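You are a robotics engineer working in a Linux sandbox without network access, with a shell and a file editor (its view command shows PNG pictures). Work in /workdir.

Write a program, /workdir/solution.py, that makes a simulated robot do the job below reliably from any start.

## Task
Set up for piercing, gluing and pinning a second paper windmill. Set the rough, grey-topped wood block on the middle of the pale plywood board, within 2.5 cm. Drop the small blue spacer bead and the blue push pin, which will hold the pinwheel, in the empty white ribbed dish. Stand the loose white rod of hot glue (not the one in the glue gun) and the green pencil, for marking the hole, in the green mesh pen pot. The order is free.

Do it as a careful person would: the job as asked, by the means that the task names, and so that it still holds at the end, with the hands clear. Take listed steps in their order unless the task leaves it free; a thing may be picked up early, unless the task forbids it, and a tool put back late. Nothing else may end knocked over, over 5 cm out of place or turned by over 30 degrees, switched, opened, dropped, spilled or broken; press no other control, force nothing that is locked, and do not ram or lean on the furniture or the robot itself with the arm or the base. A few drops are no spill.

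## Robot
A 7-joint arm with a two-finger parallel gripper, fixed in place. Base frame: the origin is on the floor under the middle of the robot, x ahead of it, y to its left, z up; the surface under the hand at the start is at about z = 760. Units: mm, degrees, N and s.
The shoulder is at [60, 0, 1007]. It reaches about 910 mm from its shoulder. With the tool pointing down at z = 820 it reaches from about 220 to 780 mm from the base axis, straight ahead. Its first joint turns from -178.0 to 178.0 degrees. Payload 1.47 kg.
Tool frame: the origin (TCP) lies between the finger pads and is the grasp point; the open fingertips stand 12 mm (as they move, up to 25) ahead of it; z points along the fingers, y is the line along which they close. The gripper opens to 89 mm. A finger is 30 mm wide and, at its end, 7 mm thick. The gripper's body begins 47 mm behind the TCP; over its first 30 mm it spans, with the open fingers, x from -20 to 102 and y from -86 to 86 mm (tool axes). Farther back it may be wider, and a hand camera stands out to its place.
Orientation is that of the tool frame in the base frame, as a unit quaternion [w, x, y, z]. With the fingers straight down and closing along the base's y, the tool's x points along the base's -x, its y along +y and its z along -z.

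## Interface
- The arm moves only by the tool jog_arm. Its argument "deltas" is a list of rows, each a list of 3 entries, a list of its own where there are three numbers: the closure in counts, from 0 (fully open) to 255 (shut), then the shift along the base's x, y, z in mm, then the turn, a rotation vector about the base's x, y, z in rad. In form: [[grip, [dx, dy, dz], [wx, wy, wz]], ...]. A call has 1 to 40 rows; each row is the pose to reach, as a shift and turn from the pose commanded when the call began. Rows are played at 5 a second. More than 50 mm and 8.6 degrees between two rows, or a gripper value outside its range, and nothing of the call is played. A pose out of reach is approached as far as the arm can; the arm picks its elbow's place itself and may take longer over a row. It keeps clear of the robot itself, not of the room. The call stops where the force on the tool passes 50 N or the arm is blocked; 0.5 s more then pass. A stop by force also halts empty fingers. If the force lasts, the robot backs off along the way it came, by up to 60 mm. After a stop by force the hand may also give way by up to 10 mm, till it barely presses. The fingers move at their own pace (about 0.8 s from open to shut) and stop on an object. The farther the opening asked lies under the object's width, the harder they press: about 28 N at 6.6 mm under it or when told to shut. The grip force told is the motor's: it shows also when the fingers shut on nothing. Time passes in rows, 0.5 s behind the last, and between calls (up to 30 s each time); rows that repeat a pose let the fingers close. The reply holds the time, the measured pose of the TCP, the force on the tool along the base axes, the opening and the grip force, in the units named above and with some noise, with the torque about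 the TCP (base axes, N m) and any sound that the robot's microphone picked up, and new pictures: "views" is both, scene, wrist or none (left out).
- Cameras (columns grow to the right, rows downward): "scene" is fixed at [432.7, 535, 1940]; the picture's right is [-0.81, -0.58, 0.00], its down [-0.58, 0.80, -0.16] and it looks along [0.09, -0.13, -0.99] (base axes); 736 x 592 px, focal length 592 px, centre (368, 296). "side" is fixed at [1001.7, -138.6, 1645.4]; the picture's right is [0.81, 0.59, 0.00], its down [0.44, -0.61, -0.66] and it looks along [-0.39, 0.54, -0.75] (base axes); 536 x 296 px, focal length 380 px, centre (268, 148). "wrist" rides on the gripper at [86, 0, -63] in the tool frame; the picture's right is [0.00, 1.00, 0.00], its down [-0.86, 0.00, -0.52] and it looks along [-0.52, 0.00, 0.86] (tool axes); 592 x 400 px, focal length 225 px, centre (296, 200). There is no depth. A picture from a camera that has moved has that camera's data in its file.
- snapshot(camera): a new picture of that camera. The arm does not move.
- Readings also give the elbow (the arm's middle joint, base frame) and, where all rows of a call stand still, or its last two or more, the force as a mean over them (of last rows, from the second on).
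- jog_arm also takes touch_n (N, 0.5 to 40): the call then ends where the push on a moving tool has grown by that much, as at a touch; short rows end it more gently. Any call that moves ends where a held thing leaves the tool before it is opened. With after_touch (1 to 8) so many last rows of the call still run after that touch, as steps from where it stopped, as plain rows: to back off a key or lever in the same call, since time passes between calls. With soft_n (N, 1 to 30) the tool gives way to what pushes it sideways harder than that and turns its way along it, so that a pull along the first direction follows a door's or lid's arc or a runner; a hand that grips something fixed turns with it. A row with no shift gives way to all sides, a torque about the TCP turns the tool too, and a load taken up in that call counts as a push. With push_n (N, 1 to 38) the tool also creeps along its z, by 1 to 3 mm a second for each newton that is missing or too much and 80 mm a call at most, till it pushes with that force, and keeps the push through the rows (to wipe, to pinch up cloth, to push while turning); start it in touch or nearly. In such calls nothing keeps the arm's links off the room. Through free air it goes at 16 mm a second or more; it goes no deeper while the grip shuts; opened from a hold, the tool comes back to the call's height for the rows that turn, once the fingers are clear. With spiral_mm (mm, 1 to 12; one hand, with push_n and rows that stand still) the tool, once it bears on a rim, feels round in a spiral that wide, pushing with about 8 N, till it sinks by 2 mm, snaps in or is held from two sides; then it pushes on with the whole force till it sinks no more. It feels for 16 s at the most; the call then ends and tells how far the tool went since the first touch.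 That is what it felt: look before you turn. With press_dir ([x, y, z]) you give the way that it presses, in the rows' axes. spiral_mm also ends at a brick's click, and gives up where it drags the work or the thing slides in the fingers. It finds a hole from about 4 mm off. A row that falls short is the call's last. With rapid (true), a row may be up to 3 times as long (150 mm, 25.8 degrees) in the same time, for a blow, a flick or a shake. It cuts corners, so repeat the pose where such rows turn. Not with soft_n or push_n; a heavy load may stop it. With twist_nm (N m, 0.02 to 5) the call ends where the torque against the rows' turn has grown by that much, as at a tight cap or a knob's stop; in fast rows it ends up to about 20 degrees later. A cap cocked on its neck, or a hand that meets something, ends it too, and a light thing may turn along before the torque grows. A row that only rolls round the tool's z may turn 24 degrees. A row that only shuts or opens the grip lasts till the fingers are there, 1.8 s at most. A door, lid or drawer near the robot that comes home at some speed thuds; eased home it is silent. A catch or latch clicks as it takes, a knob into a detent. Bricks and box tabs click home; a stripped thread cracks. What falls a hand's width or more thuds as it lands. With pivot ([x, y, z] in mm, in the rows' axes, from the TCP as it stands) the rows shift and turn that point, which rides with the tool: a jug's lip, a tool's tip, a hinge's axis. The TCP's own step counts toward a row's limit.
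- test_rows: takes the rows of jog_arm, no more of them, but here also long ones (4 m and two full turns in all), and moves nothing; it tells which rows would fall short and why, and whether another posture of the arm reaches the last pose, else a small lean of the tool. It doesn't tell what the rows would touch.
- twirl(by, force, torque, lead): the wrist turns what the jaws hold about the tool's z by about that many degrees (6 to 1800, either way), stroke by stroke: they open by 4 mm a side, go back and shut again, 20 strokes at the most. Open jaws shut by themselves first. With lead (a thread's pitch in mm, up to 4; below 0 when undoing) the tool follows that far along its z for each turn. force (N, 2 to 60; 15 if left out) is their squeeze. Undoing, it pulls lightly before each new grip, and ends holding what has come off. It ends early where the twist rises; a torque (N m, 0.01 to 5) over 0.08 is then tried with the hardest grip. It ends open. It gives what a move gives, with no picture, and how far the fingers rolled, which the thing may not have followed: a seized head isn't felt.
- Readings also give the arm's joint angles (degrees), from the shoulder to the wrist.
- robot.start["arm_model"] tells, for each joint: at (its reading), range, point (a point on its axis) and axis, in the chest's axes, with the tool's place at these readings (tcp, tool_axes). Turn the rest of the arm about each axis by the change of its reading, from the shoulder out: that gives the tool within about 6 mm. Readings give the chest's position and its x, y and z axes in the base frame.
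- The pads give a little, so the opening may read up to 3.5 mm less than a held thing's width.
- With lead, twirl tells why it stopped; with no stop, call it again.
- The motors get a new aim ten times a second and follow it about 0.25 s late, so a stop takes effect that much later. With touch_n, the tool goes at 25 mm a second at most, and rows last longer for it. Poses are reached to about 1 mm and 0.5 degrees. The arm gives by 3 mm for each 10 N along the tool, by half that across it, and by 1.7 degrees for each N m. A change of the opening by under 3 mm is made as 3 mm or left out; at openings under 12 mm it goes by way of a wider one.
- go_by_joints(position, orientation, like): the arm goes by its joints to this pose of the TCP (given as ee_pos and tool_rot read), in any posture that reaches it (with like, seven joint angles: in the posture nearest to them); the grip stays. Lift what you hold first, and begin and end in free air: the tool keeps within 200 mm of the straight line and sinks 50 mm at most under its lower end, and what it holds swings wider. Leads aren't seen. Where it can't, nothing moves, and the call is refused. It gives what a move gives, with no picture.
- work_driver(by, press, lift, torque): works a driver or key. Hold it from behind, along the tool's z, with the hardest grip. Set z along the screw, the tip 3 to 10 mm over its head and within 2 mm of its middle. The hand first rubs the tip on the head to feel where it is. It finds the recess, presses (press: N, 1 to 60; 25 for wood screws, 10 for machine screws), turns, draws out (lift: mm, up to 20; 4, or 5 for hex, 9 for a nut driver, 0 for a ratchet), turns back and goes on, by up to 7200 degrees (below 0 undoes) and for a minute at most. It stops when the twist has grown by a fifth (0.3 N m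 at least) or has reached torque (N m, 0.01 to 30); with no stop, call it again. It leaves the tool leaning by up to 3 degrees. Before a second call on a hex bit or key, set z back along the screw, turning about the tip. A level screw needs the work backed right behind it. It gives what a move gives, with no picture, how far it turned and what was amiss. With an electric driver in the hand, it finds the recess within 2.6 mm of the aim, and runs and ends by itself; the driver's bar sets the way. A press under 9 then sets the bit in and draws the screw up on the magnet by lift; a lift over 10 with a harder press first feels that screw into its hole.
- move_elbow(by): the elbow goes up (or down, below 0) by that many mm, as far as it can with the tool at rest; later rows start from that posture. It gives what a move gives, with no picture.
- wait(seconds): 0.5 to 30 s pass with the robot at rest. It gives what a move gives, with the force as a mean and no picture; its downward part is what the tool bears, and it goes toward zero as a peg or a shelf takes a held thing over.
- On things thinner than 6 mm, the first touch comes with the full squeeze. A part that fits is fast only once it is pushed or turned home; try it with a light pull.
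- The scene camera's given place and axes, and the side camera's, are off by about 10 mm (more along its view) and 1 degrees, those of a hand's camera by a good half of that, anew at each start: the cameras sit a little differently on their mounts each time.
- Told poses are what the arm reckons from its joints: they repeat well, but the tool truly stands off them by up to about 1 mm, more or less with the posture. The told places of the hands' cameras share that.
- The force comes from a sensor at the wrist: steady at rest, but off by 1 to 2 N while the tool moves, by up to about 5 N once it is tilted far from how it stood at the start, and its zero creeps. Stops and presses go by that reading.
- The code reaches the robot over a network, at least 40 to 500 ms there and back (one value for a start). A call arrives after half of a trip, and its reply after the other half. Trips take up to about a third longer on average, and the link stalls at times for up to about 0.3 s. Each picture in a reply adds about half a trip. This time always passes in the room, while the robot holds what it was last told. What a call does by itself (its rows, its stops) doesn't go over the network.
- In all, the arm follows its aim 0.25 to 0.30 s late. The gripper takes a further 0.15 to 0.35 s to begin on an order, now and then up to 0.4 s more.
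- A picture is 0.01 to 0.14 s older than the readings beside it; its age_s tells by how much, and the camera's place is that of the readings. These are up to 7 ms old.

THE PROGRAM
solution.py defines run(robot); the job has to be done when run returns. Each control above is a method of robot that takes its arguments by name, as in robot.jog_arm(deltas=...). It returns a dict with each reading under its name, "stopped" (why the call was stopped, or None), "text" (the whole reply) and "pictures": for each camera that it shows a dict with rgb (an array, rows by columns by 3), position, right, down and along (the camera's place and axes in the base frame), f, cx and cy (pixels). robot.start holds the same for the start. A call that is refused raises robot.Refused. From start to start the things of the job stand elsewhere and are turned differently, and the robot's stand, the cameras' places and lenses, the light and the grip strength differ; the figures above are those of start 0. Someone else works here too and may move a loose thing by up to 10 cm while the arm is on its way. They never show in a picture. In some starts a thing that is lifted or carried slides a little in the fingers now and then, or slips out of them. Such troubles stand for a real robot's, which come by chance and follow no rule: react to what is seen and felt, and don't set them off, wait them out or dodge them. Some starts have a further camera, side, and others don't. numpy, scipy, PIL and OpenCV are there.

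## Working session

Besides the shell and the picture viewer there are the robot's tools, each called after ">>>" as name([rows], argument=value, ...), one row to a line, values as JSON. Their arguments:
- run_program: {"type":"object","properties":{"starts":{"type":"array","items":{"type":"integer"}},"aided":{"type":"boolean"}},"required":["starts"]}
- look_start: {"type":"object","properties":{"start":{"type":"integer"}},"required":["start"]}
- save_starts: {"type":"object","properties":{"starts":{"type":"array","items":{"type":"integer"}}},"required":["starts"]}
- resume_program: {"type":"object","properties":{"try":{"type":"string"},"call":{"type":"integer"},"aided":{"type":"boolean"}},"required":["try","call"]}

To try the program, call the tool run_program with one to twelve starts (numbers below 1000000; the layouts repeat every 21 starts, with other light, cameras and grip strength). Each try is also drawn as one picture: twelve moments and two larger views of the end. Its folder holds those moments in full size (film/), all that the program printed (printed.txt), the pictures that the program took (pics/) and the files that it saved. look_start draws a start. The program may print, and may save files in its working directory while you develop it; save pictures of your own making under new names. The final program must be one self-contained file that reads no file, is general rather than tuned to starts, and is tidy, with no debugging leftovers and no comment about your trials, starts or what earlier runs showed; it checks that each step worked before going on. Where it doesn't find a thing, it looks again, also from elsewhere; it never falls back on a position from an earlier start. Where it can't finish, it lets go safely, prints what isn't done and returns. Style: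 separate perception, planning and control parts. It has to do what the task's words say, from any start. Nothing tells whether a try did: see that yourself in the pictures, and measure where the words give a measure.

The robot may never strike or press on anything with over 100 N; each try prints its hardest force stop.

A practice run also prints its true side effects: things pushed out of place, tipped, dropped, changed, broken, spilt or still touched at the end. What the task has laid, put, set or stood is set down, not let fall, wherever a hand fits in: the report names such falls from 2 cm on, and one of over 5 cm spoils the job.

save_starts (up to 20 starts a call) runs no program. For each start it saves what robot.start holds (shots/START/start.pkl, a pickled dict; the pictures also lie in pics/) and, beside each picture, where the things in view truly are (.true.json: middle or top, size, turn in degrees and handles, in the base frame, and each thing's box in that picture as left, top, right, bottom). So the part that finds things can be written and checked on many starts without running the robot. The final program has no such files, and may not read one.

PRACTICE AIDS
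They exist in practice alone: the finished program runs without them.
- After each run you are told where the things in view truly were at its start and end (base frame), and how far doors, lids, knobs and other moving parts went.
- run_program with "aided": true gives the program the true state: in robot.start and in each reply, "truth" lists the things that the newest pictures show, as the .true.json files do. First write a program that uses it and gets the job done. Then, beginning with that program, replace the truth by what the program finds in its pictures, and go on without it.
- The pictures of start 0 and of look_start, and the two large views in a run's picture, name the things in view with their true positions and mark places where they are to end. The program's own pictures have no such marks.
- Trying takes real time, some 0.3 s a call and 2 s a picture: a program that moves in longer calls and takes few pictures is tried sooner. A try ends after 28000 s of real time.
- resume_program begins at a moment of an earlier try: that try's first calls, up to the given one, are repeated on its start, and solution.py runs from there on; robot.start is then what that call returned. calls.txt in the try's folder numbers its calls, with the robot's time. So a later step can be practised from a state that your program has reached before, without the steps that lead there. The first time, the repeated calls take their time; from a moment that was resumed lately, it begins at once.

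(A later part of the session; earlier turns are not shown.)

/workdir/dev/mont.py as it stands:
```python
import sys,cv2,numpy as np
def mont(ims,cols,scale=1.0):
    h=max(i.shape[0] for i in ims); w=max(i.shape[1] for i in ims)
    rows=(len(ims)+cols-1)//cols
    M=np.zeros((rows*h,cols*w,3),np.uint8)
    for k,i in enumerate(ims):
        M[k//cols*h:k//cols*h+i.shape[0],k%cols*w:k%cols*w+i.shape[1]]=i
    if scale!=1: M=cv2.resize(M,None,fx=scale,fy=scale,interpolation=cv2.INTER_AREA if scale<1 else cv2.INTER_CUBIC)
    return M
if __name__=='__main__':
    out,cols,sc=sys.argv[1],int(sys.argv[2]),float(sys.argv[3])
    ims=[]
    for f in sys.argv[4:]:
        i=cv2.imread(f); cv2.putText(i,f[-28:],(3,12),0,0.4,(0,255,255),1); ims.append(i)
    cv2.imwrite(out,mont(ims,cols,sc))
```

View /workdir/view/a.png

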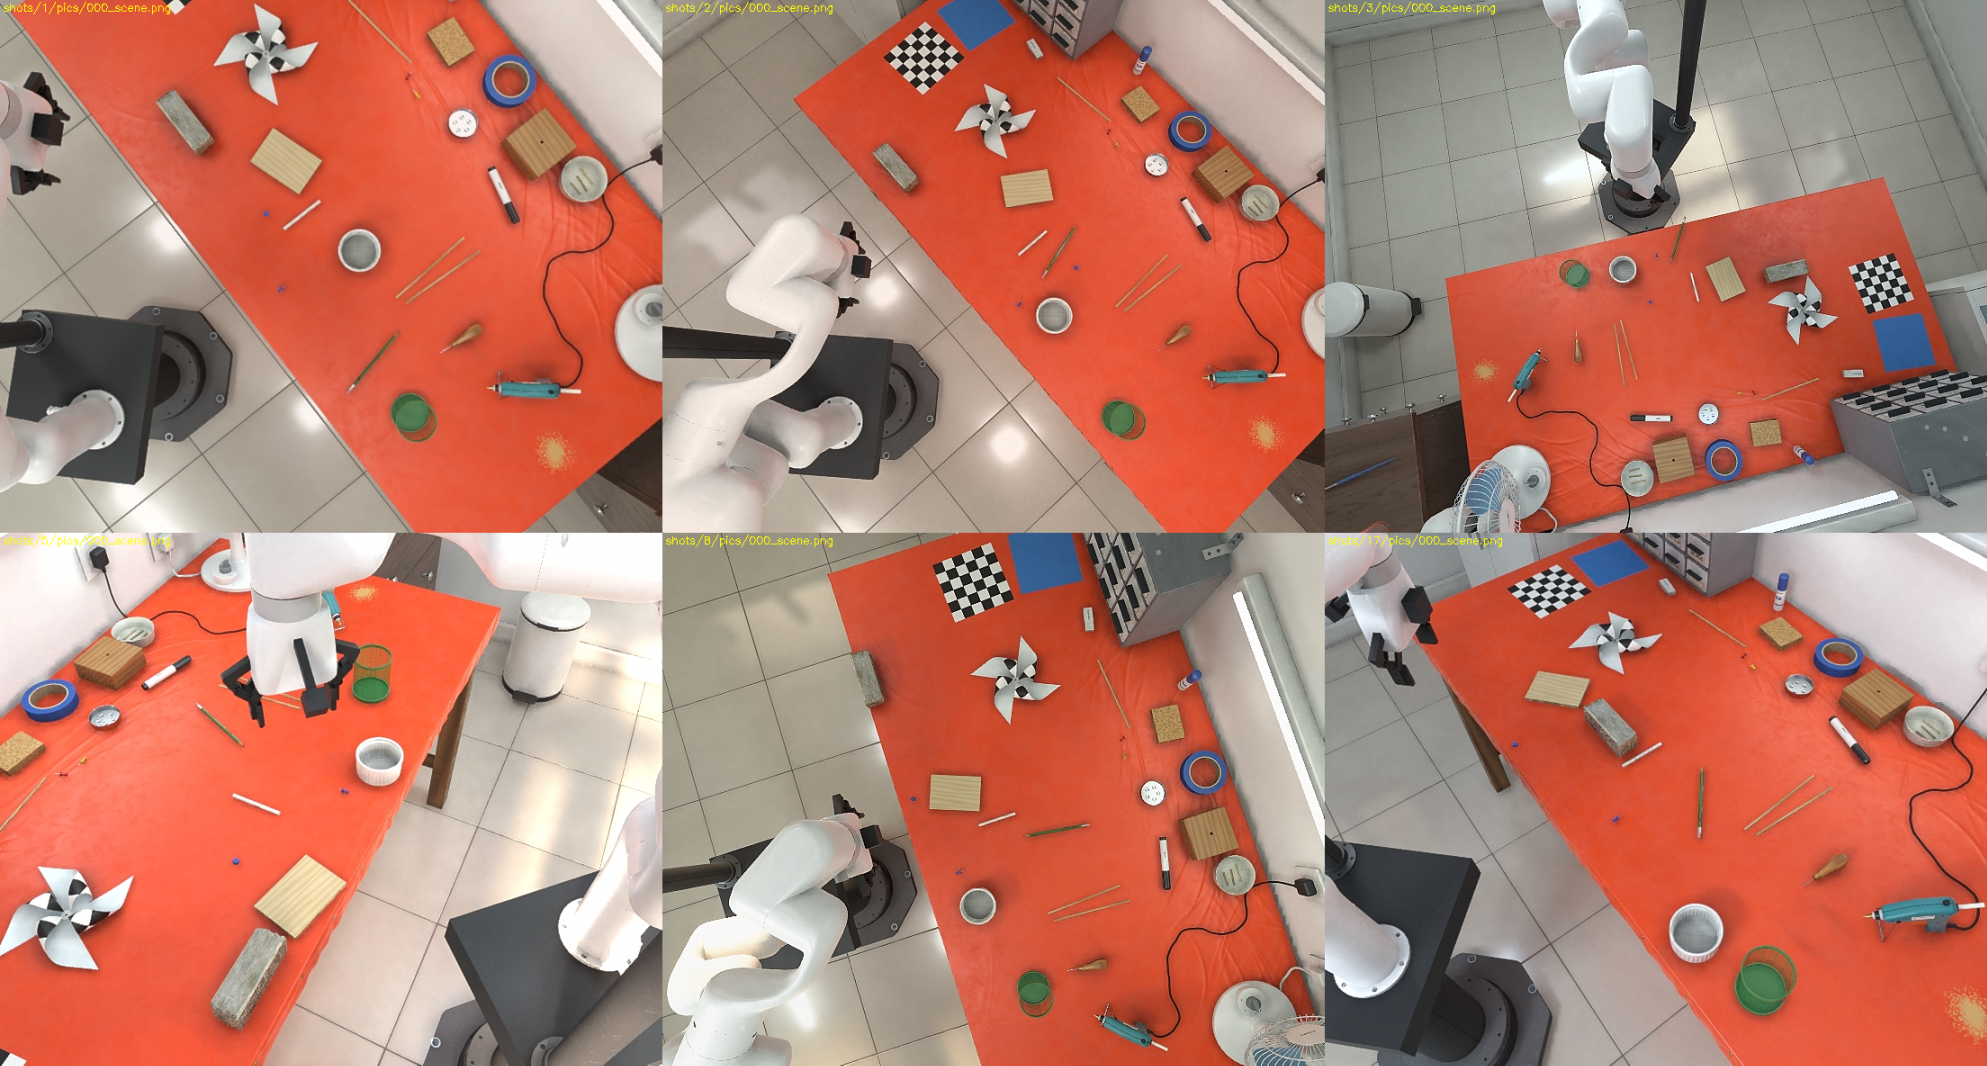

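View /workdir/view/b.png

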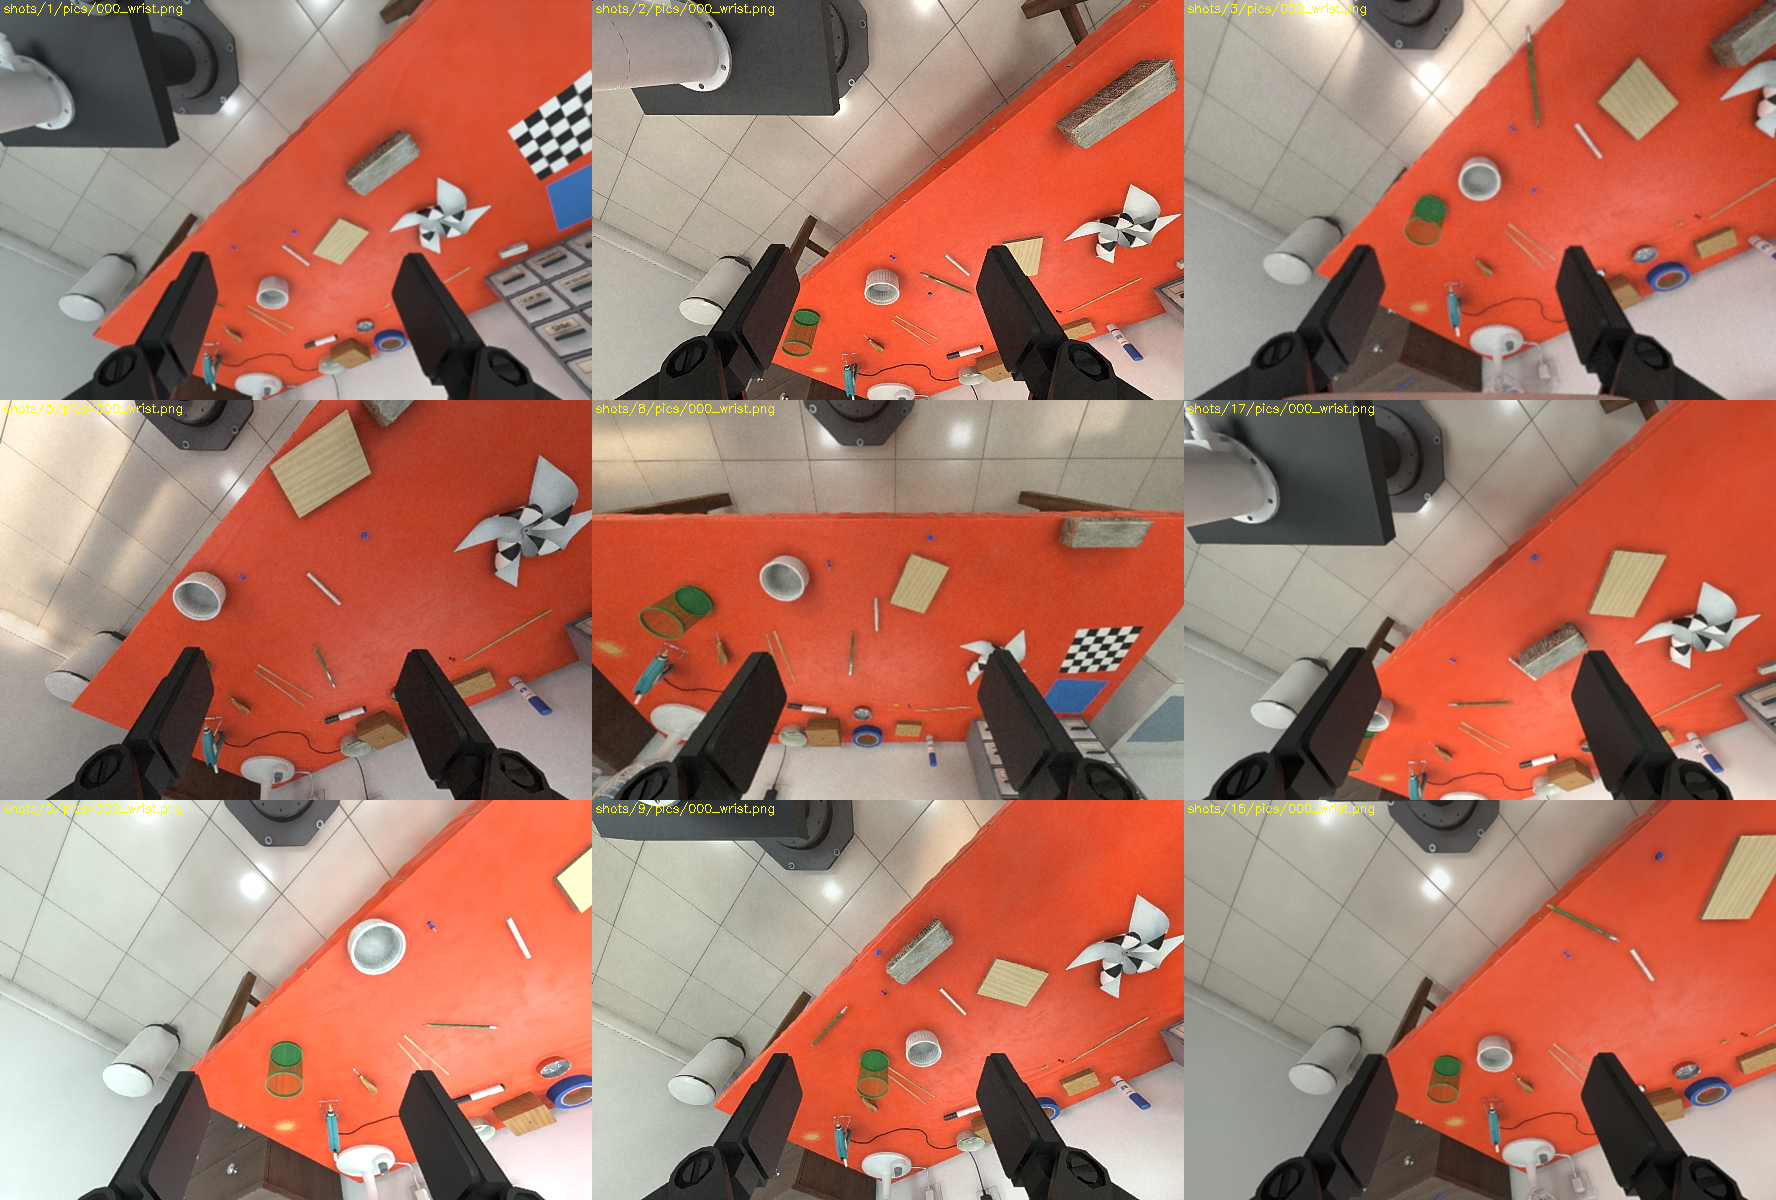

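```bash
cd /workdir; cat > solution.py <<'E'
import numpy as np, pickle, time
from scipy.spatial.transform import Rotation as Rot
def run(robot):
    st={'r':robot.start,'g':0}
    log=[]
    def pose():
        r=st['r']; q=r['tool_rot']
        return np.array(r['ee_pos']),Rot.from_quat([q[1],q[2],q[3],q[0]])
    def rows(p,R,step=40,astep=0.13):
        p0,R0=pose(); dp=np.array(p)-p0; w=(R*R0.inv()).as_rotvec()
        n=int(max(1,np.ceil(np.linalg.norm(dp)/step),np.ceil(np.linalg.norm(w)/astep)))
        return [[st['g'],(dp*k/n).tolist(),(w*k/n).tolist()] for k in range(1,n+1)]
    def move(p,R,views=None,step=40,**kw):
        a={} if views is None else {'views':views}
        r=robot.jog_arm(deltas=rows(p,R,step),**a,**kw); st['r']=r; log.append(r)
        print('MOVE',np.round(p),r['ee_pos'],r['joint angles'],r['ft_force'],r['finger_gap'],r['stopped'],r['clock'])
        return r
    def grip(g,views=None):
        st['g']=g; a={} if views is None else {'views':views}
        r=robot.jog_arm(deltas=[[g,[0,0,0],[0,0,0]]]*2,**a); st['r']=r; log.append(r)
        print('GRIP',g,r['finger_gap'],r['grasp_force'],r['clock']); return r
    def ori(az,tilt=0):
        # tool x toward azimuth az, leaning by tilt toward az
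        return Rot.from_euler('z',az+180,degrees=True)*Rot.from_euler('y',180+tilt,degrees=True)
    print([m for m in dir(robot) if not m.startswith('_')])
    print(robot.start.keys())
    for g in (64,128,192,224,255): r=grip(g,'wrist')
    print(r['text']); print(r.keys())
    T={t['name']:t for t in robot.start['truth']} if isinstance(robot.start['truth'],list) else robot.start['truth']
    print(T.keys())
    grip(0)
    p,R=pose()
    t=robot.test_rows(deltas=rows(p,ori(50))); print(t)
    move([400,380,1100],ori(-60),'wrist')
    move([400,380,1100],ori(45),'both')
    t=robot.test_rows(deltas=rows([700,700,900],ori(45))); print(t)
    for n,xy in dict(bead=(344,492),pin=(430,331),block=(252,466),rod=(453,495),dish=(565,472),pencil=(670,200),pot=(612,130)).items():
        az=np.degrees(np.arctan2(xy[1],xy[0]-60))
        move([xy[0],xy[1],930],ori(az),'wrist')
        if n in('bead','pin','rod'):
            move([xy[0],xy[1],830],ori(az),'wrist'); move([xy[0],xy[1],930],ori(az))
    grip(255)
    move([530,290,900],ori(45)); move([530,290,800],ori(45))
    r=move([530,290,775],ori(45),'both',step=2,touch_n=3); print(r['text'])
    r=robot.wait(seconds=0.5); print(r['text'])
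    move([530,290,850],ori(45)); move([530,290,850],ori(45,45)); move([530,290,805],ori(45,45))
    r=move([530,290,775],ori(45,45),'both',step=2,touch_n=3); print(r['text'])
    r=robot.snapshot(camera='side'); print(r['text'])
    move([530,290,950],ori(45,45))
    t0=time.time()
    r=robot.go_by_joints(position=[530,290,950],orientation=np.roll(ori(-150,-45).as_quat(),1).tolist()); print(r['text'],time.time()-t0)
    r=robot.snapshot(camera='wrist');r=robot.snapshot(camera='scene');r=robot.snapshot(camera='side')
    pickle.dump(log,open('log.pkl','wb'))
E
```

```text
(no output)
```

>>> run_program(starts=[0], aided=true)

```text
start 0: the program crashed; ended at 32 s after 27 calls; force stops 0; side effects: none; picture: runs/003_start0/film.png
truly, at the start (base frame, mm): rough wood block middle [252.0, 466.0, 782.0], turned -45.0 degrees; plywood base board middle [417.0, 625.0, 764.0], turned -87.0 degrees; spacer bead middle [344.0, 492.0, 763.0], turned -55.0 degrees; paint dish middle [565.0, 472.0, 783.0], turned -87.0 degrees; hot glue refill middle [453.0, 495.0, 763.0], turned -45.0 degrees; pen pot middle [612.0, 130.0, 809.0], turned -156.0 degrees; wooden windmill stand middle [948.0, 707.0, 782.0], turned -45.0 degrees; pencil middle [670.0, 200.0, 764.0], turned 141.0 degrees
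truly, at the end (base frame, mm): rough wood block middle [252.0, 466.0, 782.0], turned -45.0 degrees; plywood base board middle [417.0, 625.0, 764.0], turned -87.0 degrees; spacer bead middle [344.0, 492.0, 763.0], turned -55.0 degrees; paint dish middle [565.0, 472.0, 783.0], turned -87.0 degrees; push pin middle [430.0, 331.0, 764.0], turned -45.0 degrees; hot glue refill middle [453.0, 495.0, 763.0], turned -45.0 degrees; pen pot middle [612.0, 130.0, 809.0], turned -156.0 degrees; wooden windmill stand middle [948.0, 707.0, 782.0], turned -45.0 degrees; pencil middle [670.0, 200.0, 764.0], turned 141.0 degrees
7.6, 140.2, -175.3] [0.1, 0.0, 0.0] 88.8 None 17.4
MOVE [344 492 830] [409.1, 359.1, 1115.1] [6.4, 80.0, 139.5, 78.7, -87.6, 140.2, -175.2] [-0.2, 0.1, 0.0] 88.8 None 18.3
MOVE [344 492 930] [409.1, 359.1, 1115.1] [6.4, 80.0, 139.5, 78.7, -87.6, 140.2, -175.2] [0.0, 0.0, 0.2] 88.8 None 19.2
MOVE [430 331 930] [409.1, 359.1, 1115.1] [6.4, 80.0, 139.5, 78.7, -87.6, 140.2, -175.2] [-0.2, -0.1, -0.1] 88.8 None 20.1
MOVE [430 331 830] [409.1, 359.1, 1115.1] [6.4, 80.0, 139.5, 78.7, -87.6, 140.2, -175.2] [0.0, -0.3, 0.0] 88.8 None 21.0
MOVE [430 331 930] [409.1, 359.1, 1115.1] [6.4, 80.0, 139.5, 78.7, -87.6, 140.2, -175.2] [0.1, -0.2, 0.1] 88.8 None 21.9
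MOVE [252 466 930] [409.1, 359.1, 1115.1] [6.4, 80.0, 139.5, 78.7, -87.6, 140.2, -175.2] [-0.3, -0.3, 0.1] 88.8 None 22.8
MOVE [453 495 930] [409.1, 359.1, 1115.1] [6.4, 80.0, 139.5, 78.7, -87.6, 140.2, -175.2] [0.2, -0.2, 0.1] 88.8 None 23.7
MOVE [453 495 830] [409.1, 359.1, 1115.1] [6.4, 80.0, 139.5, 78.7, -87.6, 140.2, -175.2] [-0.3, -0.1, -0.2] 88.8 None 24.6
MOVE [453 495 930] [409.1, 359.1, 1115.1] [6.4, 80.0, 139.5, 78.7, -87.6, 140.2, -175.2] [0.1, 0.0, 0.1] 88.8 None 25.5
MOVE [565 472 930] [409.1, 359.1, 1115.1] [6.4, 80.0, 139.5, 78.7, -87.6, 140.2, -175.2] [-0.1, -0.2, 0.1] 88.8 None 26.4
MOVE [670 200 930] [409.1, 359.1, 1115.1] [6.4, 80.0, 139.5, 78.7, -87.6, 140.2, -175.2] [0.0, -0.2, 0.1] 88.8 None 27.3
MOVE [612 130 930] [409.1, 359.1, 1115.1] [6.4, 80.0, 139.5, 78.7, -87.6, 140.2, -175.2] [0.1, -0.1, 0.1] 88.8 None 28.2
GRIP 255 0.0 23.0 30.4
MOVE [530 290 900] [409.1, 359.1, 1115.1] [6.4, 80.0, 139.5, 78.7, -87.6, 140.2, -175.2] [0.1, -0.1, 0.1] 0.0 None 31.2
MOVE [530 290 800] [409.1, 359.1, 1115.1] [6.4, 80.0, 139.5, 78.7, -87.6, 140.2, -175.2] [-0.1, -0.3, -0.1] 0.0 None 32.1
Traceback (most recent call last):
  File "solution.py", line 44, in run
    r=move([530,290,775],ori(45),'both',step=2,touch_n=3); print(r['text'])
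  File "solution.py", line 15, in move
    r=robot.jog_arm(deltas=rows(p,R,step),**a,**kw); st['r']=r; log.append(r)
Refused: the rows must be a list of 1 to 40 entries
```

```bash
cd /workdir; ls runs/*/ runs/*/pics; head -c 6000 runs/003_start0/printed.txt; head -12 runs/003_start0/calls.txt | cut -c1-200
```

```text
runs/003_start0/:
calls.txt
film
film.png
pics
printed.txt
solution.py

runs/003_start0/pics:
000_scene.json
000_scene.png
000_side.json
000_side.png
000_wrist.json
000_wrist.png
001_wrist.json
001_wrist.png
002_wrist.json
002_wrist.png
003_wrist.json
003_wrist.png
005_wrist.json
005_wrist.png
006_wrist.json
006_wrist.png
010_wrist.json
010_wrist.png
011_scene.json
011_scene.png
011_wrist.json
011_wrist.png
013_wrist.json
013_wrist.png
014_wrist.json
014_wrist.png
016_wrist.json
016_wrist.png
017_wrist.json
017_wrist.png
020_wrist.json
020_wrist.png
021_wrist.json
021_wrist.png
022_wrist.json
022_wrist.png
024_wrist.json
024_wrist.png
025_wrist.json
025_wrist.png
027_wrist.json
027_wrist.png
['Refused', 'start']
dict_keys(['stopped', 'text', 'clock', 'ee_pos', 'tool_rot', 'ft_force', 'torque', 'finger_gap', 'grasp_force', 'joint angles', 'elbow', 'chest position', 'chest axes', 'truth', 'pictures', 'arm_model'])
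GRIP 64 66.7 0.1 1.6
GRIP 128 43.9 0.1 3.4
GRIP 192 22.1 0.0 5.1
GRIP 224 10.8 0.0 6.6
GRIP 255 0.0 23.1 8.1
clock: 8.1
ee_pos: [431.1, 308.7, 1159.3]
tool_rot: [0.0, 0.0, 1.0, 0.0]
ft_force: [0.0, 0.1, 0.2]
mean force: [0.0, -0.01, 0.0]
torque: [-0.01, 0.0, 0.0]
finger_gap: 0.0
grasp_force: 23.1
joint angles: [36.3, 4.2, 3.7, 80.2, -0.3, 95.7, -140.1]
elbow: [117.0, 46.0, 1295.0]
joints allow a turn about the tool's z of: [310.0, -30.0]
chest position: [0.1, -0.1, 1007.2]
chest axes: [[1.0, 0.0, 0.0], [0.0, 1.0, 0.0], [0.0, 0.0, 1.0]]
dict_keys(['stopped', 'text', 'clock', 'ee_pos', 'tool_rot', 'ft_force', 'mean force', 'torque', 'finger_gap', 'grasp_force', 'joint angles', 'elbow', "joints allow a turn about the tool's z of", 'chest position', 'chest axes', 'truth', 'pictures'])
dict_keys(['rough wood block', 'plywood base board', 'spacer bead', 'paint dish', 'hot glue refill', 'pen pot', 'wooden windmill stand', 'pencil'])
GRIP 0 88.8 0.1 10.3
{'stopped': None, 'text': 'every row is in reach', 'every row is in reach': '', 'truth': [{'name': 'rough wood block', 'centre': [252.0, 466.0, 782.0], 'size': [136.0, 48.0, 45.0], 'yaw': -45.0, 'tilt': 0, 'foot_top_z': [760.0, 805.0]}, {'name': 'plywood base board', 'centre': [417.0, 625.0, 764.0], 'size': [130.0, 90.0, 9.0], 'yaw': -87.0, 'tilt': 0, 'foot_top_z': [760.0, 769.0]}, {'name': 'spacer bead', 'centre': [344.0, 492.0, 763.0], 'size': [12.0, 12.0, 6.0], 'yaw': -55.0, 'tilt': 0, 'foot_top_z': [760.0, 766.0]}, {'name': 'paint dish', 'centre': [565.0, 472.0, 783.0], 'size': [90.0, 88.0, 46.0], 'yaw': -87.0, 'tilt': 0, 'foot_top_z': [760.0, 806.0]}, {'name': 'hot glue refill', 'centre': [453.0, 495.0, 763.0], 'size': [7.0, 7.0, 100.0], 'yaw': -45.0, 'tilt': 90, 'foot_top_z': [759.0, 767.0]}, {'name': 'pen pot', 'centre':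 [612.0, 130.0, 809.0], 'size': [80.0, 80.0, 98.0], 'yaw': -156.0, 'tilt': 0, 'foot_top_z': [760.0, 858.0]}, {'name': 'wooden windmill stand', 'centre': [948.0, 707.0, 782.0], 'size': [110.0, 110.0, 45.0], 'yaw': -45.0, 'tilt': 0, 'foot_top_z': [760.0, 805.0]}, {'name': 'pencil', 'centre': [670.0, 200.0, 764.0], 'size': [172.0, 8.0, 8.0], 'yaw': 141.0, 'tilt': 0, 'foot_top_z': [760.0, 768.0]}], 'pictures': {}}
MOVE [ 400  380 1100] [408.5, 360.1, 1116.6] [4.9, 78.6, 137.6, 78.7, -85.3, 138.2, -175.2] [0.6, -0.1, 0.0] 88.8 None 15.3
MOVE [ 400  380 1100] [408.9, 359.7, 1116.8] [4.9, 78.5, 137.4, 78.6, -85.3, 138.2, -175.2] [0.2, -0.2, 0.0] 88.8 None 16.2
{'stopped': None, 'text': 'would fall short: row 1, 2, 3, 4, 5, 6, 7, 8, 9, 10, 11, 12, 13, 14, 15, 16, 17, 18, 19 (row 1: joint 7 at its end (1 is at the shoulder); short by 26.0 mm and 7.0 degrees; no clear posture reaches the last pose from here)', 'would fall short': 'row 1, 2, 3, 4, 5, 6, 7, 8, 9, 10, 11, 12, 13, 14, 15, 16, 17, 18, 19 (row 1: joint 7 at its end (1 is at the shoulder); short by 26.0 mm and 7.0 degrees; no clear posture reaches the last pose from here)', 'truth': [{'name': 'rough wood block', 'centre': [252.0, 466.0, 782.0], 'size': [136.0, 48.0, 45.0], 'yaw': -45.0, 'tilt': 0, 'foot_top_z': [760.0, 805.0]}, {'name': 'plywood base board', 'centre': [417.0, 625.0, 764.0], 'size': [130.0, 90.0, 9.0], 'yaw': -87.0, 'tilt': 0, 'foot_top_z': [760.0, 769.0]}, {'name': 'spacer bead', 'centre': [344.0, 492.0, 763.0], 'size': [12.0, 12.0, 6.0], 'yaw': -55.0, 'tilt': 0, 'foot_top_z': [760.0, 766.0]}, {'name': 'paint dish', 'centre': [565.0, 472.0, 783.0], 'size': [90.0, 88.0, 46.0], 'yaw': -87.0, 'tilt': 0, 'foot_top_z': [760.0, 806.0]}, {'name': 'push pin', 'centre': [430.0, 331.0, 764.0], 'size': [9.0, 9.0, 24.0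], 'yaw': -45.0, 'tilt': 93, 'foot_top_z': [758.0, 771.0]}, {'name': 'hot glue refill', 'centre': [453.0, 495.0, 763.0], 'size': [7.0, 7.0, 100.0], 'yaw': -45.0, 'tilt': 90, 'foot_top_z': [759.0, 767.0]}, {'name': 'pen pot', 'centre': [612.0, 130.0, 809.0], 'size': [80.0, 80.0, 98.0], 'yaw': -156.0, 'tilt': 0, 'foot_top_z': [760.0, 858.0]}, {'name': 'wooden windmill stand', 'centre': [948.0, 707.0, 782.0], 'size': [110.0, 110.0, 45.0], 'yaw': -45.0, 'tilt': 0, 'foot_top_z': [760.0, 805.0]}, {'name': 'pencil', 'centre': [670.0, 200.0, 764.0], 'size': [172.0, 8.0, 8.0], 'yaw': 141.0, 'tilt': 0, 'foot_top_z': [760.0, 768.0]}], 'pictures': {}}
MOVE [344 492 930] [409.0, 359.3, 1114.9] [6.4, 80.0, 139.5, 78.6, -87.6, 140.2, -175.3] [0.1, 0.0, 0.0] 88.8 None 17.4
MOVE [344 492 830] [409.1, 359.1, 1115.1] [6.4, 80.0, 139.5, 78.7, -87.6, 140.2, -175.2] [-0.2, 0.1, 0.0] 88.8 None 18.3
MOVE [344 492 930] [409.1, 359.1, 1115.1] [6.4, 80.0, 139.5, 78.7, -87.6, 140.2, -175.2] [0.0, 0.0, 0.2] 88.8 None 19.2
MOVE [430 331 930] [409.1, 359.1, 1115.1] [6.4, 80.0, 139.5, 78.7, -87.6, 140.2, -175.2] [-0.2, -0.1, -0.1] 88.8 None 20.1
MOVE [430 331 830] [409.1, 359.1, 1115.1] [6.4, 80.0, 139.5, 78.7, -87.6, 140.2, -175.2] [0.0, -0.3, 0.0] 88.8 None 21.0
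MOVE [430 331 930] [409.1, 359.1, 1115.1] [6.4, 80.0, 139.5, 78.7, -87.6, 140.2, -175.2] [0.1, -0.2, 0.1] 88.8 None 21.9
MOVE [252 466 930] [409.1, 359.1, 1115.1] [6.4, 80.0, 139.5, 78.7, -87.6, 140.2, -175.2] [-0.3, -0.3, 0.1] 88.8 None 22.8
MOVE [453 495 930] [409.1, 359.1, 1115.1] [6.4, 80.0, 139.5, 78.7, -87.6, 140.2, -175.2] [0.2, -0.2, 0.1] 88.8 None 23.7
MOVE [453 495 830] [409.1, 359.1, 1115.1] [6.4, 80.0, 139.5, 78.7, -87.6, 140.2, -175.2] [-0.3, -0.1, -0.2] 88.8 None 24.6
MOVE [453 495 930] [409.1, 359.1, 1115.1] [6.4, 80.0, 139.5, 78.7, -87.6, 140.2, -175.2] [0.1, 0.0, 0.1] 88.8 None 25.5
MOVE [565 472 930] [409.1, 359.1, 1115.1] [6.4, 80.0, 139.5, 78.7, -87.6, 140.2, -175.2] [-0.1, -0.2, 0.1] 88.8 None 26.4
MOVE [670 200 930] [409.1, 359.1, 1115.1] [6.4, 80.0, 139.5, 78.7, -87.6, 140.2, -175.2] [0.0, -0.2, 0.1] 88.8 None 27.3
MOVE [612 130 930] [409.1, 359.1, 1115.1] [6.4, 80.0, 139.5, 78.7, -1 1.6 s jog_arm
2 3.4 s jog_arm
3 5.1 s jog_arm
4 6.6 s jog_arm
5 8.1 s jog_arm
6 10.3 s jog_arm
7 10.4 s test_rows
8 15.3 s jog_arm
9 16.2 s jog_arm
10 16.5 s test_rows
11 17.4 s jog_arm
12 18.3 s jog_arm
```

```bash
cd /workdir; cat > dev/kin.py <<'E'
import numpy as np
from scipy.spatial.transform import Rotation as Rot
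def rotv(v):
    a=np.linalg.norm(v)
    if a<1e-12: return np.eye(3)
    x,y,z=v/a; K=np.array([[0,-z,y],[z,0,-x],[-y,x,0]])
    return np.eye(3)+np.sin(a)*K+(1-np.cos(a))*K@K
class Arm:
    def __init__(s,start):
        m=start['arm_model']; c=np.array(start['chest position'])
        s.at=np.radians(m['at']); s.lim=np.radians(m['range']); s.pt=np.array(m['point'])+c
        s.ax=np.array(m['axis']); s.ax/=np.linalg.norm(s.ax,axis=1)[:,None]
        s.p0=np.array(m['tcp'])+c; s.R0=Rot.from_matrix(np.array(m['tool_axes']).T).as_matrix()
    def fk(s,q,jac=False):
        R=np.eye(3); t=np.zeros(3); P=[];A=[]
        for i in range(7):
            P.append(R@s.pt[i]+t); A.append(R@s.ax[i])
            Ri=rotv(s.ax[i]*(q[i]-s.at[i])); t=t+R@(s.pt[i]-Ri@s.pt[i]); R=R@Ri
        p=R@s.p0+t; Rt=R@s.R0
        if not jac: return p,Rt
        P=np.array(P);A=np.array(A)
        return p,Rt,np.vstack([np.cross(A,p-P).T,A.T*300]),P
    def ik(s,p,R,q,n=100,pull=0.0):
        q=q.copy()
        for k in range(n):
            pp,RR,J,_=s.fk(q,True)
            e=np.r_[p-pp,300*Rot.from_matrix(R@RR.T).as_rotvec()]
            Ji=J.T@np.linalg.inv(J@J.T+25*np.eye(6))
            g=np.zeros(7); g[2]=-q[2]*pull
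            dq=Ji@e+(g-Ji@(J@g))
            if np.linalg.norm(e)<0.2 and np.abs(dq).max()<1e-3: break
            q=np.clip(q+dq*min(1,0.3/np.abs(dq).max()),s.lim[:,0]+.05,s.lim[:,1]-.05)
        return q,np.linalg.norm(e)
def ori(az,tilt=0):
    return (Rot.from_euler('z',az+180,degrees=True)*Rot.from_euler('y',180+tilt,degrees=True)).as_matrix()
E
cat dev/kin.py > solution.py; cat >> solution.py <<'E'
import pickle,time
def run(robot):
    st={'r':robot.start,'g':0}; log=[]; arm=Arm(robot.start)
    def pose():
        r=st['r']; q=r['tool_rot']
        return np.array(r['ee_pos']),Rot.from_quat([q[1],q[2],q[3],q[0]]).as_matrix()
    def rows(p,R,step=40,astep=0.13):
        p0,R0=pose(); dp=np.array(p)-p0; w=Rot.from_matrix(R@R0.T).as_rotvec()
        n=int(max(1,np.ceil(np.linalg.norm(dp)/step),np.ceil(np.linalg.norm(w)/astep)))
        return [[st['g'],(dp*k/n).tolist(),(w*k/n).tolist()] for k in range(1,n+1)]
    def rep(tag,p,r):
        st['r']=r; log.append(r)
        print(tag,np.round(p),r['ee_pos'],r['joint angles'],r['ft_force'],r['finger_gap'],r['stopped'],r['clock'],'fkerr',np.round(arm.fk(np.radians(r['joint angles']))[0]-r['ee_pos'],1))
        return r
    def move(p,R,views=None,step=40,**kw):
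        a={} if views is None else {'views':views}
        return rep('MOVE',p,robot.jog_arm(deltas=rows(p,R,step),**a,**kw))
    def joints(p,R,seed=None):
        az=np.arctan2(p[1],p[0]-60)
        q,e=arm.ik(np.array(p,float),R,np.array([az,0.3,0,1.3,0,1.2,0]) if seed is None else np.radians(seed),pull=0.3)
        print('  ik',np.round(np.degrees(q),1),e)
        return rep('JOINTS',p,robot.go_by_joints(position=list(p),orientation=np.roll(Rot.from_matrix(R).as_quat(),1).tolist(),like=np.degrees(q).tolist()))
    def grip(g,views=None):
        st['g']=g; a={} if views is None else {'views':views}
        r=robot.jog_arm(deltas=[[g,[0,0,0],[0,0,0]]],**a); st['r']=r; log.append(r)
        print('GRIP',g,r['finger_gap'],r['grasp_force'],r['clock']); return r
    joints([400,380,1100],ori(45))
    move([400,380,1100],ori(45),'both')
    move([400,380,1100],ori(45,-31),'wrist')
    for n,xy in dict(bead=(344,492),pin=(430,331),block=(252,466),rod=(453,495),dish=(565,472),pencil=(670,200),pot=(612,130)).items():
        az=np.degrees(np.arctan2(xy[1],xy[0]-60))
        move([xy[0],xy[1],930],ori(az),'wrist')
        if n in('bead','pin','rod'):
            move([xy[0],xy[1],830],ori(az),'wrist'); move([xy[0],xy[1],930],ori(az))
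    grip(255)
    move([530,290,900],ori(45)); move([530,290,800],ori(45))
    r=move([530,290,775],ori(45),'both',step=2,touch_n=3); print(r['text'])
    r=robot.wait(seconds=0.5); rep('W',[0],r)
    move([530,290,850],ori(45)); move([530,290,850],ori(45,45)); move([530,290,805],ori(45,45))
    r=move([530,290,775],ori(45,45),'both',step=2,touch_n=3)
    r=robot.wait(seconds=0.5); rep('W',[0],r)
    r=robot.snapshot(camera='side')
    move([530,290,900],ori(45,45))
    move([530,290,900],ori(-45,45))
    move([530,290,950],ori(-45,0))
    move([530,290,950],ori(-120,0))
    move([612,130,1000],ori(-140,-45))
    move([612,130,960],ori(-140,-45),'both');r=robot.snapshot(camera='side')
    move([612,130,1000],ori(-140,-45))
    joints([530,290,1000],ori(45,0))
    joints([612,130,1000],ori(-140,-45),[13,0,0,80,0,60,150])
    pickle.dump(log,open('log.pkl','wb'))
E
python3 -c "
import sys; sys.path.insert(0,'dev')
from kin import *
print(np.round(ori(45,45),2)); print(np.round(ori(0,-31),2))"
```

```text
[[ 0.5   0.71  0.5 ]
 [ 0.5  -0.71  0.5 ]
 [ 0.71  0.   -0.71]]
[[ 0.86 -0.   -0.52]
 [-0.   -1.    0.  ]
 [-0.52  0.   -0.86]]
```

>>> run_program(starts=[0], aided=true)

```text
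start 0: the program ran to its end; ended at 70 s after 37 calls; force stops 0; side effects: none; picture: runs/004_start0/film.png
truly, at the start (base frame, mm): rough wood block middle [252.0, 466.0, 782.0], turned -45.0 degrees; plywood base board middle [417.0, 625.0, 764.0], turned -87.0 degrees; spacer bead middle [344.0, 492.0, 763.0], turned -55.0 degrees; paint dish middle [565.0, 472.0, 783.0], turned -87.0 degrees; hot glue refill middle [453.0, 495.0, 763.0], turned -45.0 degrees; pen pot middle [612.0, 130.0, 809.0], turned -156.0 degrees; wooden windmill stand middle [948.0, 707.0, 782.0], turned -45.0 degrees; pencil middle [670.0, 200.0, 764.0], turned 141.0 degrees
truly, at the end (base frame, mm): rough wood block middle [252.0, 466.0, 782.0], turned -45.0 degrees; plywood base board middle [417.0, 625.0, 764.0], turned -87.0 degrees; spacer bead middle [344.0, 492.0, 763.0], turned -55.0 degrees; paint dish middle [565.0, 472.0, 783.0], turned -87.0 degrees; hot glue refill middle [453.0, 495.0, 763.0], turned -45.0 degrees; pen pot middle [612.0, 130.0, 809.0], turned -156.0 degrees; wooden windmill stand middle [948.0, 707.0, 782.0], turned -45.0 degrees; pencil middle [670.0, 200.0, 764.0], turned 141.0 degrees; bradawl middle [827.0, 265.0, 769.0], turned 133.0 degrees; bamboo stick middle [746.0, 414.0, 762.0], turned 48.0 degrees; bamboo stick middle [776.0, 397.0, 762.0], turned 42.0 degrees; hot glue gun middle [968.0, 185.0, 810.0], turned -173.0 degrees
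truly, parts that move: chequered pinwheel hub turns from 0 (shut) to 360 (open) degrees: 0 at the start, 0 to 0 on the way, 0 at the end
ged by as much as was asked; the commanded pose now lies on the row's line, as far along as the tool got
W [0] [530.3, 290.4, 784.2] [33.2, 29.8, -1.7, 108.6, 1.3, 41.6, -14.5] [-0.1, 0.0, 0.2] 0.0 None 39.6 fkerr [ 0.3 -0.8 -0.2]
MOVE [530 290 850] [529.1, 289.8, 850.1] [33.1, 22.8, -1.6, 107.1, 0.9, 49.9, -13.7] [-0.3, -0.5, -0.5] 0.0 None 40.6 fkerr [ 0.2 -0.5  0.1]
MOVE [530 290 850] [530.1, 289.7, 849.9] [-27.9, 34.9, 67.5, 138.8, 40.3, -25.5, -67.5] [0.3, -0.4, 0.1] 0.0 None 42.7 fkerr [ 0.1 -0.2 -0. ]
MOVE [530 290 805] [530.1, 289.4, 804.9] [-25.0, 46.1, 63.0, 138.3, 32.8, -33.6, -67.5] [0.1, 0.0, -0.2] 0.0 None 44.6 fkerr [ 0.  -0.2 -0.1]
MOVE [530 290 775] [530.0, 290.4, 787.6] [-23.6, 49.5, 60.9, 137.6, 30.2, -35.8, -67.5] [-0.2, -0.4, 1.0] 0.0 stopped in row 11: the force on the tool changed by as much as was asked; the commanded pose now lies on the row's line, as far along as the tool got 47.4 fkerr [ 0.7 -0.7  0.5]
W [0] [530.2, 290.4, 787.6] [-23.6, 49.6, 60.9, 137.6, 30.2, -35.8, -67.5] [0.2, -0.2, 0.2] 0.0 None 48.7 fkerr [ 0.1 -0.6 -0.1]
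MOVE [530 290 900] [529.8, 289.7, 899.5] [-34.7, 21.8, 73.2, 139.4, 41.2, -14.4, -60.5] [0.1, 0.3, 0.1] 0.0 None 50.1 fkerr [-0.  -0.4  0.1]
MOVE [530 290 900] [530.4, 290.2, 900.5] [34.3, 58.0, 34.4, 64.8, 107.7, -87.9, -57.0] [0.3, -0.3, 0.2] 0.0 None 53.4 fkerr [ 0.5 -0.6  0.3]
MOVE [530 290 950] [528.9, 290.0, 948.5] [24.3, 64.5, 50.1, 28.0, 132.5, -95.6, -90.2] [0.1, -0.4, 0.3] 0.0 None 55.5 fkerr [ 0.3  0.2 -0.4]
MOVE [530 290 950] [527.6, 289.8, 948.6] [24.8, 63.4, 44.4, 28.4, 138.1, -94.7, -67.2] [0.1, -0.3, 0.3] 0.0 None 56.9 fkerr [ 0.2 -0.6  0. ]
MOVE [ 612  130 1000] [611.3, 129.9, 1000.7] [-52.3, 36.1, 78.9, 96.8, 153.4, -33.4, -13.2] [0.1, -0.9, -0.3] 0.0 None 60.0 fkerr [0.4 0.8 0.7]
MOVE [612 130 960] [612.2, 129.7, 960.3] [-51.5, 37.2, 75.7, 101.3, 151.3, -27.7, -12.4] [0.2, -0.1, 0.3] 0.0 None 61.0 fkerr [0.5 0.  0.4]
MOVE [ 612  130 1000] [611.9, 130.4, 999.4] [-52.2, 36.4, 79.1, 96.9, 152.2, -33.5, -12.1] [0.2, -0.1, -0.3] 0.0 None 62.2 fkerr [ 0.4 -0.6  0.3]
  ik [ 31.4  15.    0.3  92.7  -0.1  72.4 -13.2] 9.622506966638257e-05
JOINTS [ 530  290 1000] [530.5, 289.8, 1000.4] [27.9, 15.2, 4.2, 92.2, -0.9, 72.7, -12.6] [-0.2, -0.1, 0.3] 0.0 None 66.2 fkerr [ 0.6 -0.   0.7]
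  ik [ 10.9  -1.4  -0.3 127.3  58.6  24.  102. ] 8.792330987983303e-05
JOINTS [ 612  130 1000] [612.7, 129.7, 1000.1] [17.2, -1.3, -6.7, 127.2, 58.4, 24.1, 102.3] [0.0, -0.1, 0.1] 0.0 None 69.5 fkerr [-0.2 -0.2 -0.4]
```

```bash
cd /workdir; grep -E '^(MOVE|JOINTS|  ik|GRIP)' runs/004_start0/printed.txt | head -22 | cut -c1-170; ls runs/004_start0/pics/*.png | xargs -n1 basename | tr '\n' ' '; cd runs/004_start0/pics; python3 ../../../dev/mont.py ../../../view/a.png 3 1 $(ls *wrist.png | sed -n 2,13p)
```

```text
  ik [48.5  6.9 -0.3 86.9  0.  86.2  3.2] 0.00016756926040041302
JOINTS [ 400  380 1100] [400.2, 380.5, 1100.2] [44.1, 6.8, 4.6, 87.0, -0.7, 86.1, 3.7] [-0.1, -0.3, 0.1] 88.8 None 3.6 fkerr [-0.3 -0.2 -0.1]
MOVE [ 400  380 1100] [399.1, 379.9, 1100.1] [44.1, 7.1, 4.6, 86.5, -0.6, 86.7, 3.6] [-0.2, 0.0, -0.1] 88.8 None 4.5 fkerr [0.2 0.3 0.2]
MOVE [ 400  380 1100] [400.5, 379.6, 1099.0] [47.4, 48.1, -0.3, 21.7, 2.0, 135.7, 3.2] [-0.1, 0.0, 0.0] 88.8 None 6.3 fkerr [0.1 0.1 0.5]
MOVE [344 492 930] [343.4, 490.9, 929.7] [55.5, 20.7, 5.1, 96.2, -1.6, 63.7, 1.1] [0.1, 0.0, 0.1] 88.8 None 8.6 fkerr [ 0.2 -0.3  0.3]
MOVE [344 492 830] [344.4, 492.7, 831.2] [55.7, 27.8, 5.1, 102.9, -3.5, 49.5, 2.6] [0.1, -0.1, 0.6] 88.8 None 9.9 fkerr [-0.7  0.3 -0.1]
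MOVE [344 492 930] [343.8, 491.3, 928.5] [54.8, 20.4, 6.2, 97.1, -2.8, 62.6, 1.6] [-0.3, -0.3, -0.1] 88.8 None 11.2 fkerr [-0.3 -0.6 -0.3]
MOVE [430 331 930] [429.7, 330.7, 930.5] [43.0, 6.9, -1.2, 114.8, 0.3, 58.1, -0.1] [-0.2, 0.0, 0.0] 88.8 None 13.0 fkerr [-0.1  0.5  0.7]
MOVE [430 331 830] [430.5, 331.7, 830.8] [42.3, 15.8, -0.5, 121.2, 0.3, 42.9, -0.1] [0.2, 0.2, 0.4] 88.8 None 14.3 fkerr [-0.1 -0.4 -0.3]
MOVE [430 331 930] [429.2, 331.1, 929.3] [41.8, 7.1, 0.1, 114.8, 0.1, 58.1, 0.0] [0.1, -0.1, 0.0] 88.8 None 15.8 fkerr [-0.1  0.2  0.2]
MOVE [252 466 930] [252.5, 465.7, 929.6] [54.5, 8.9, 13.8, 112.8, -2.6, 58.8, 1.9] [0.2, -0.3, 0.0] 88.8 None 17.6 fkerr [-0.3 -0.3 -0.4]
MOVE [453 495 930] [451.9, 495.2, 930.3] [49.4, 34.4, 3.0, 75.2, -1.4, 70.9, 0.9] [-0.5, -0.1, 0.2] 88.8 None 19.6 fkerr [ 0.3 -0.4 -0. ]
MOVE [453 495 830] [453.7, 494.9, 830.6] [49.5, 39.4, 2.9, 83.9, -2.8, 56.6, 1.7] [0.1, -0.1, 0.0] 88.8 None 21.7 fkerr [-0.4 -0.3  0.1]
MOVE [453 495 930] [452.9, 495.1, 929.2] [48.8, 34.1, 3.8, 75.9, -2.1, 70.1, 1.2] [-0.1, 0.2, -0.5] 88.8 None 23.0 fkerr [ 0.3 -0.7  0.5]
MOVE [565 472 930] [564.5, 472.7, 931.2] [42.6, 52.9, 1.3, 43.9, -1.0, 83.0, 0.2] [0.1, 0.0, 0.3] 88.8 None 25.2 fkerr [0.1 0.1 0.8]
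MOVE [670 200 930] [670.6, 200.6, 929.5] [23.9, 36.9, -8.7, 71.8, 5.6, 71.7, -2.9] [0.0, -0.2, -0.1] 88.8 None 28.3 fkerr [-0.1 -0.9 -0.3]
MOVE [612 130 930] [612.0, 129.5, 929.4] [22.7, 20.7, -11.1, 96.6, 4.4, 63.2, -3.1] [0.1, -0.2, 0.4] 88.8 None 30.4 fkerr [ 0.3 -0.   0.9]
GRIP 255 0.0 20.7 32.5
MOVE [530 290 900] [530.2, 289.6, 899.7] [32.1, 19.4, -0.5, 103.2, 0.1, 57.6, -13.3] [0.2, 0.2, 0.3] 0.0 None 34.2 fkerr [ 0.2 -0.2  0.1]
MOVE [530 290 800] [530.4, 289.8, 799.9] [31.6, 28.1, 0.1, 108.2, 0.1, 43.8, -13.2] [-0.1, -0.2, -0.1] 0.0 None 35.6 fkerr [-0.3  0.6  0. ]
MOVE [530 290 775] [530.2, 290.4, 784.2] [33.2, 29.8, -1.7, 108.6, 1.3, 41.7, -14.5] [-0.1, -0.2, 0.6] 0.0 stopped in row 10: the force on the tool changed by as much as 
MOVE [530 290 850] [529.1, 289.8, 850.1] [33.1, 22.8, -1.6, 107.1, 0.9, 49.9, -13.7] [-0.3, -0.5, -0.5] 0.0 None 40.6 fkerr [ 0.2 -0.5  0.1]
000_scene.png 000_side.png 000_wrist.png 002_scene.png 002_wrist.png 003_wrist.png 004_wrist.png 005_wrist.png 008_wrist.png 009_wrist.png 012_wrist.png 013_wrist.png 014_wrist.png 017_wrist.png 018_wrist.png 020_wrist.png 025_scene.png 025_wrist.png 031_scene.png 031_wrist.png 033_side.png 041_scene.png 041_wrist.png 042_side.png 
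```

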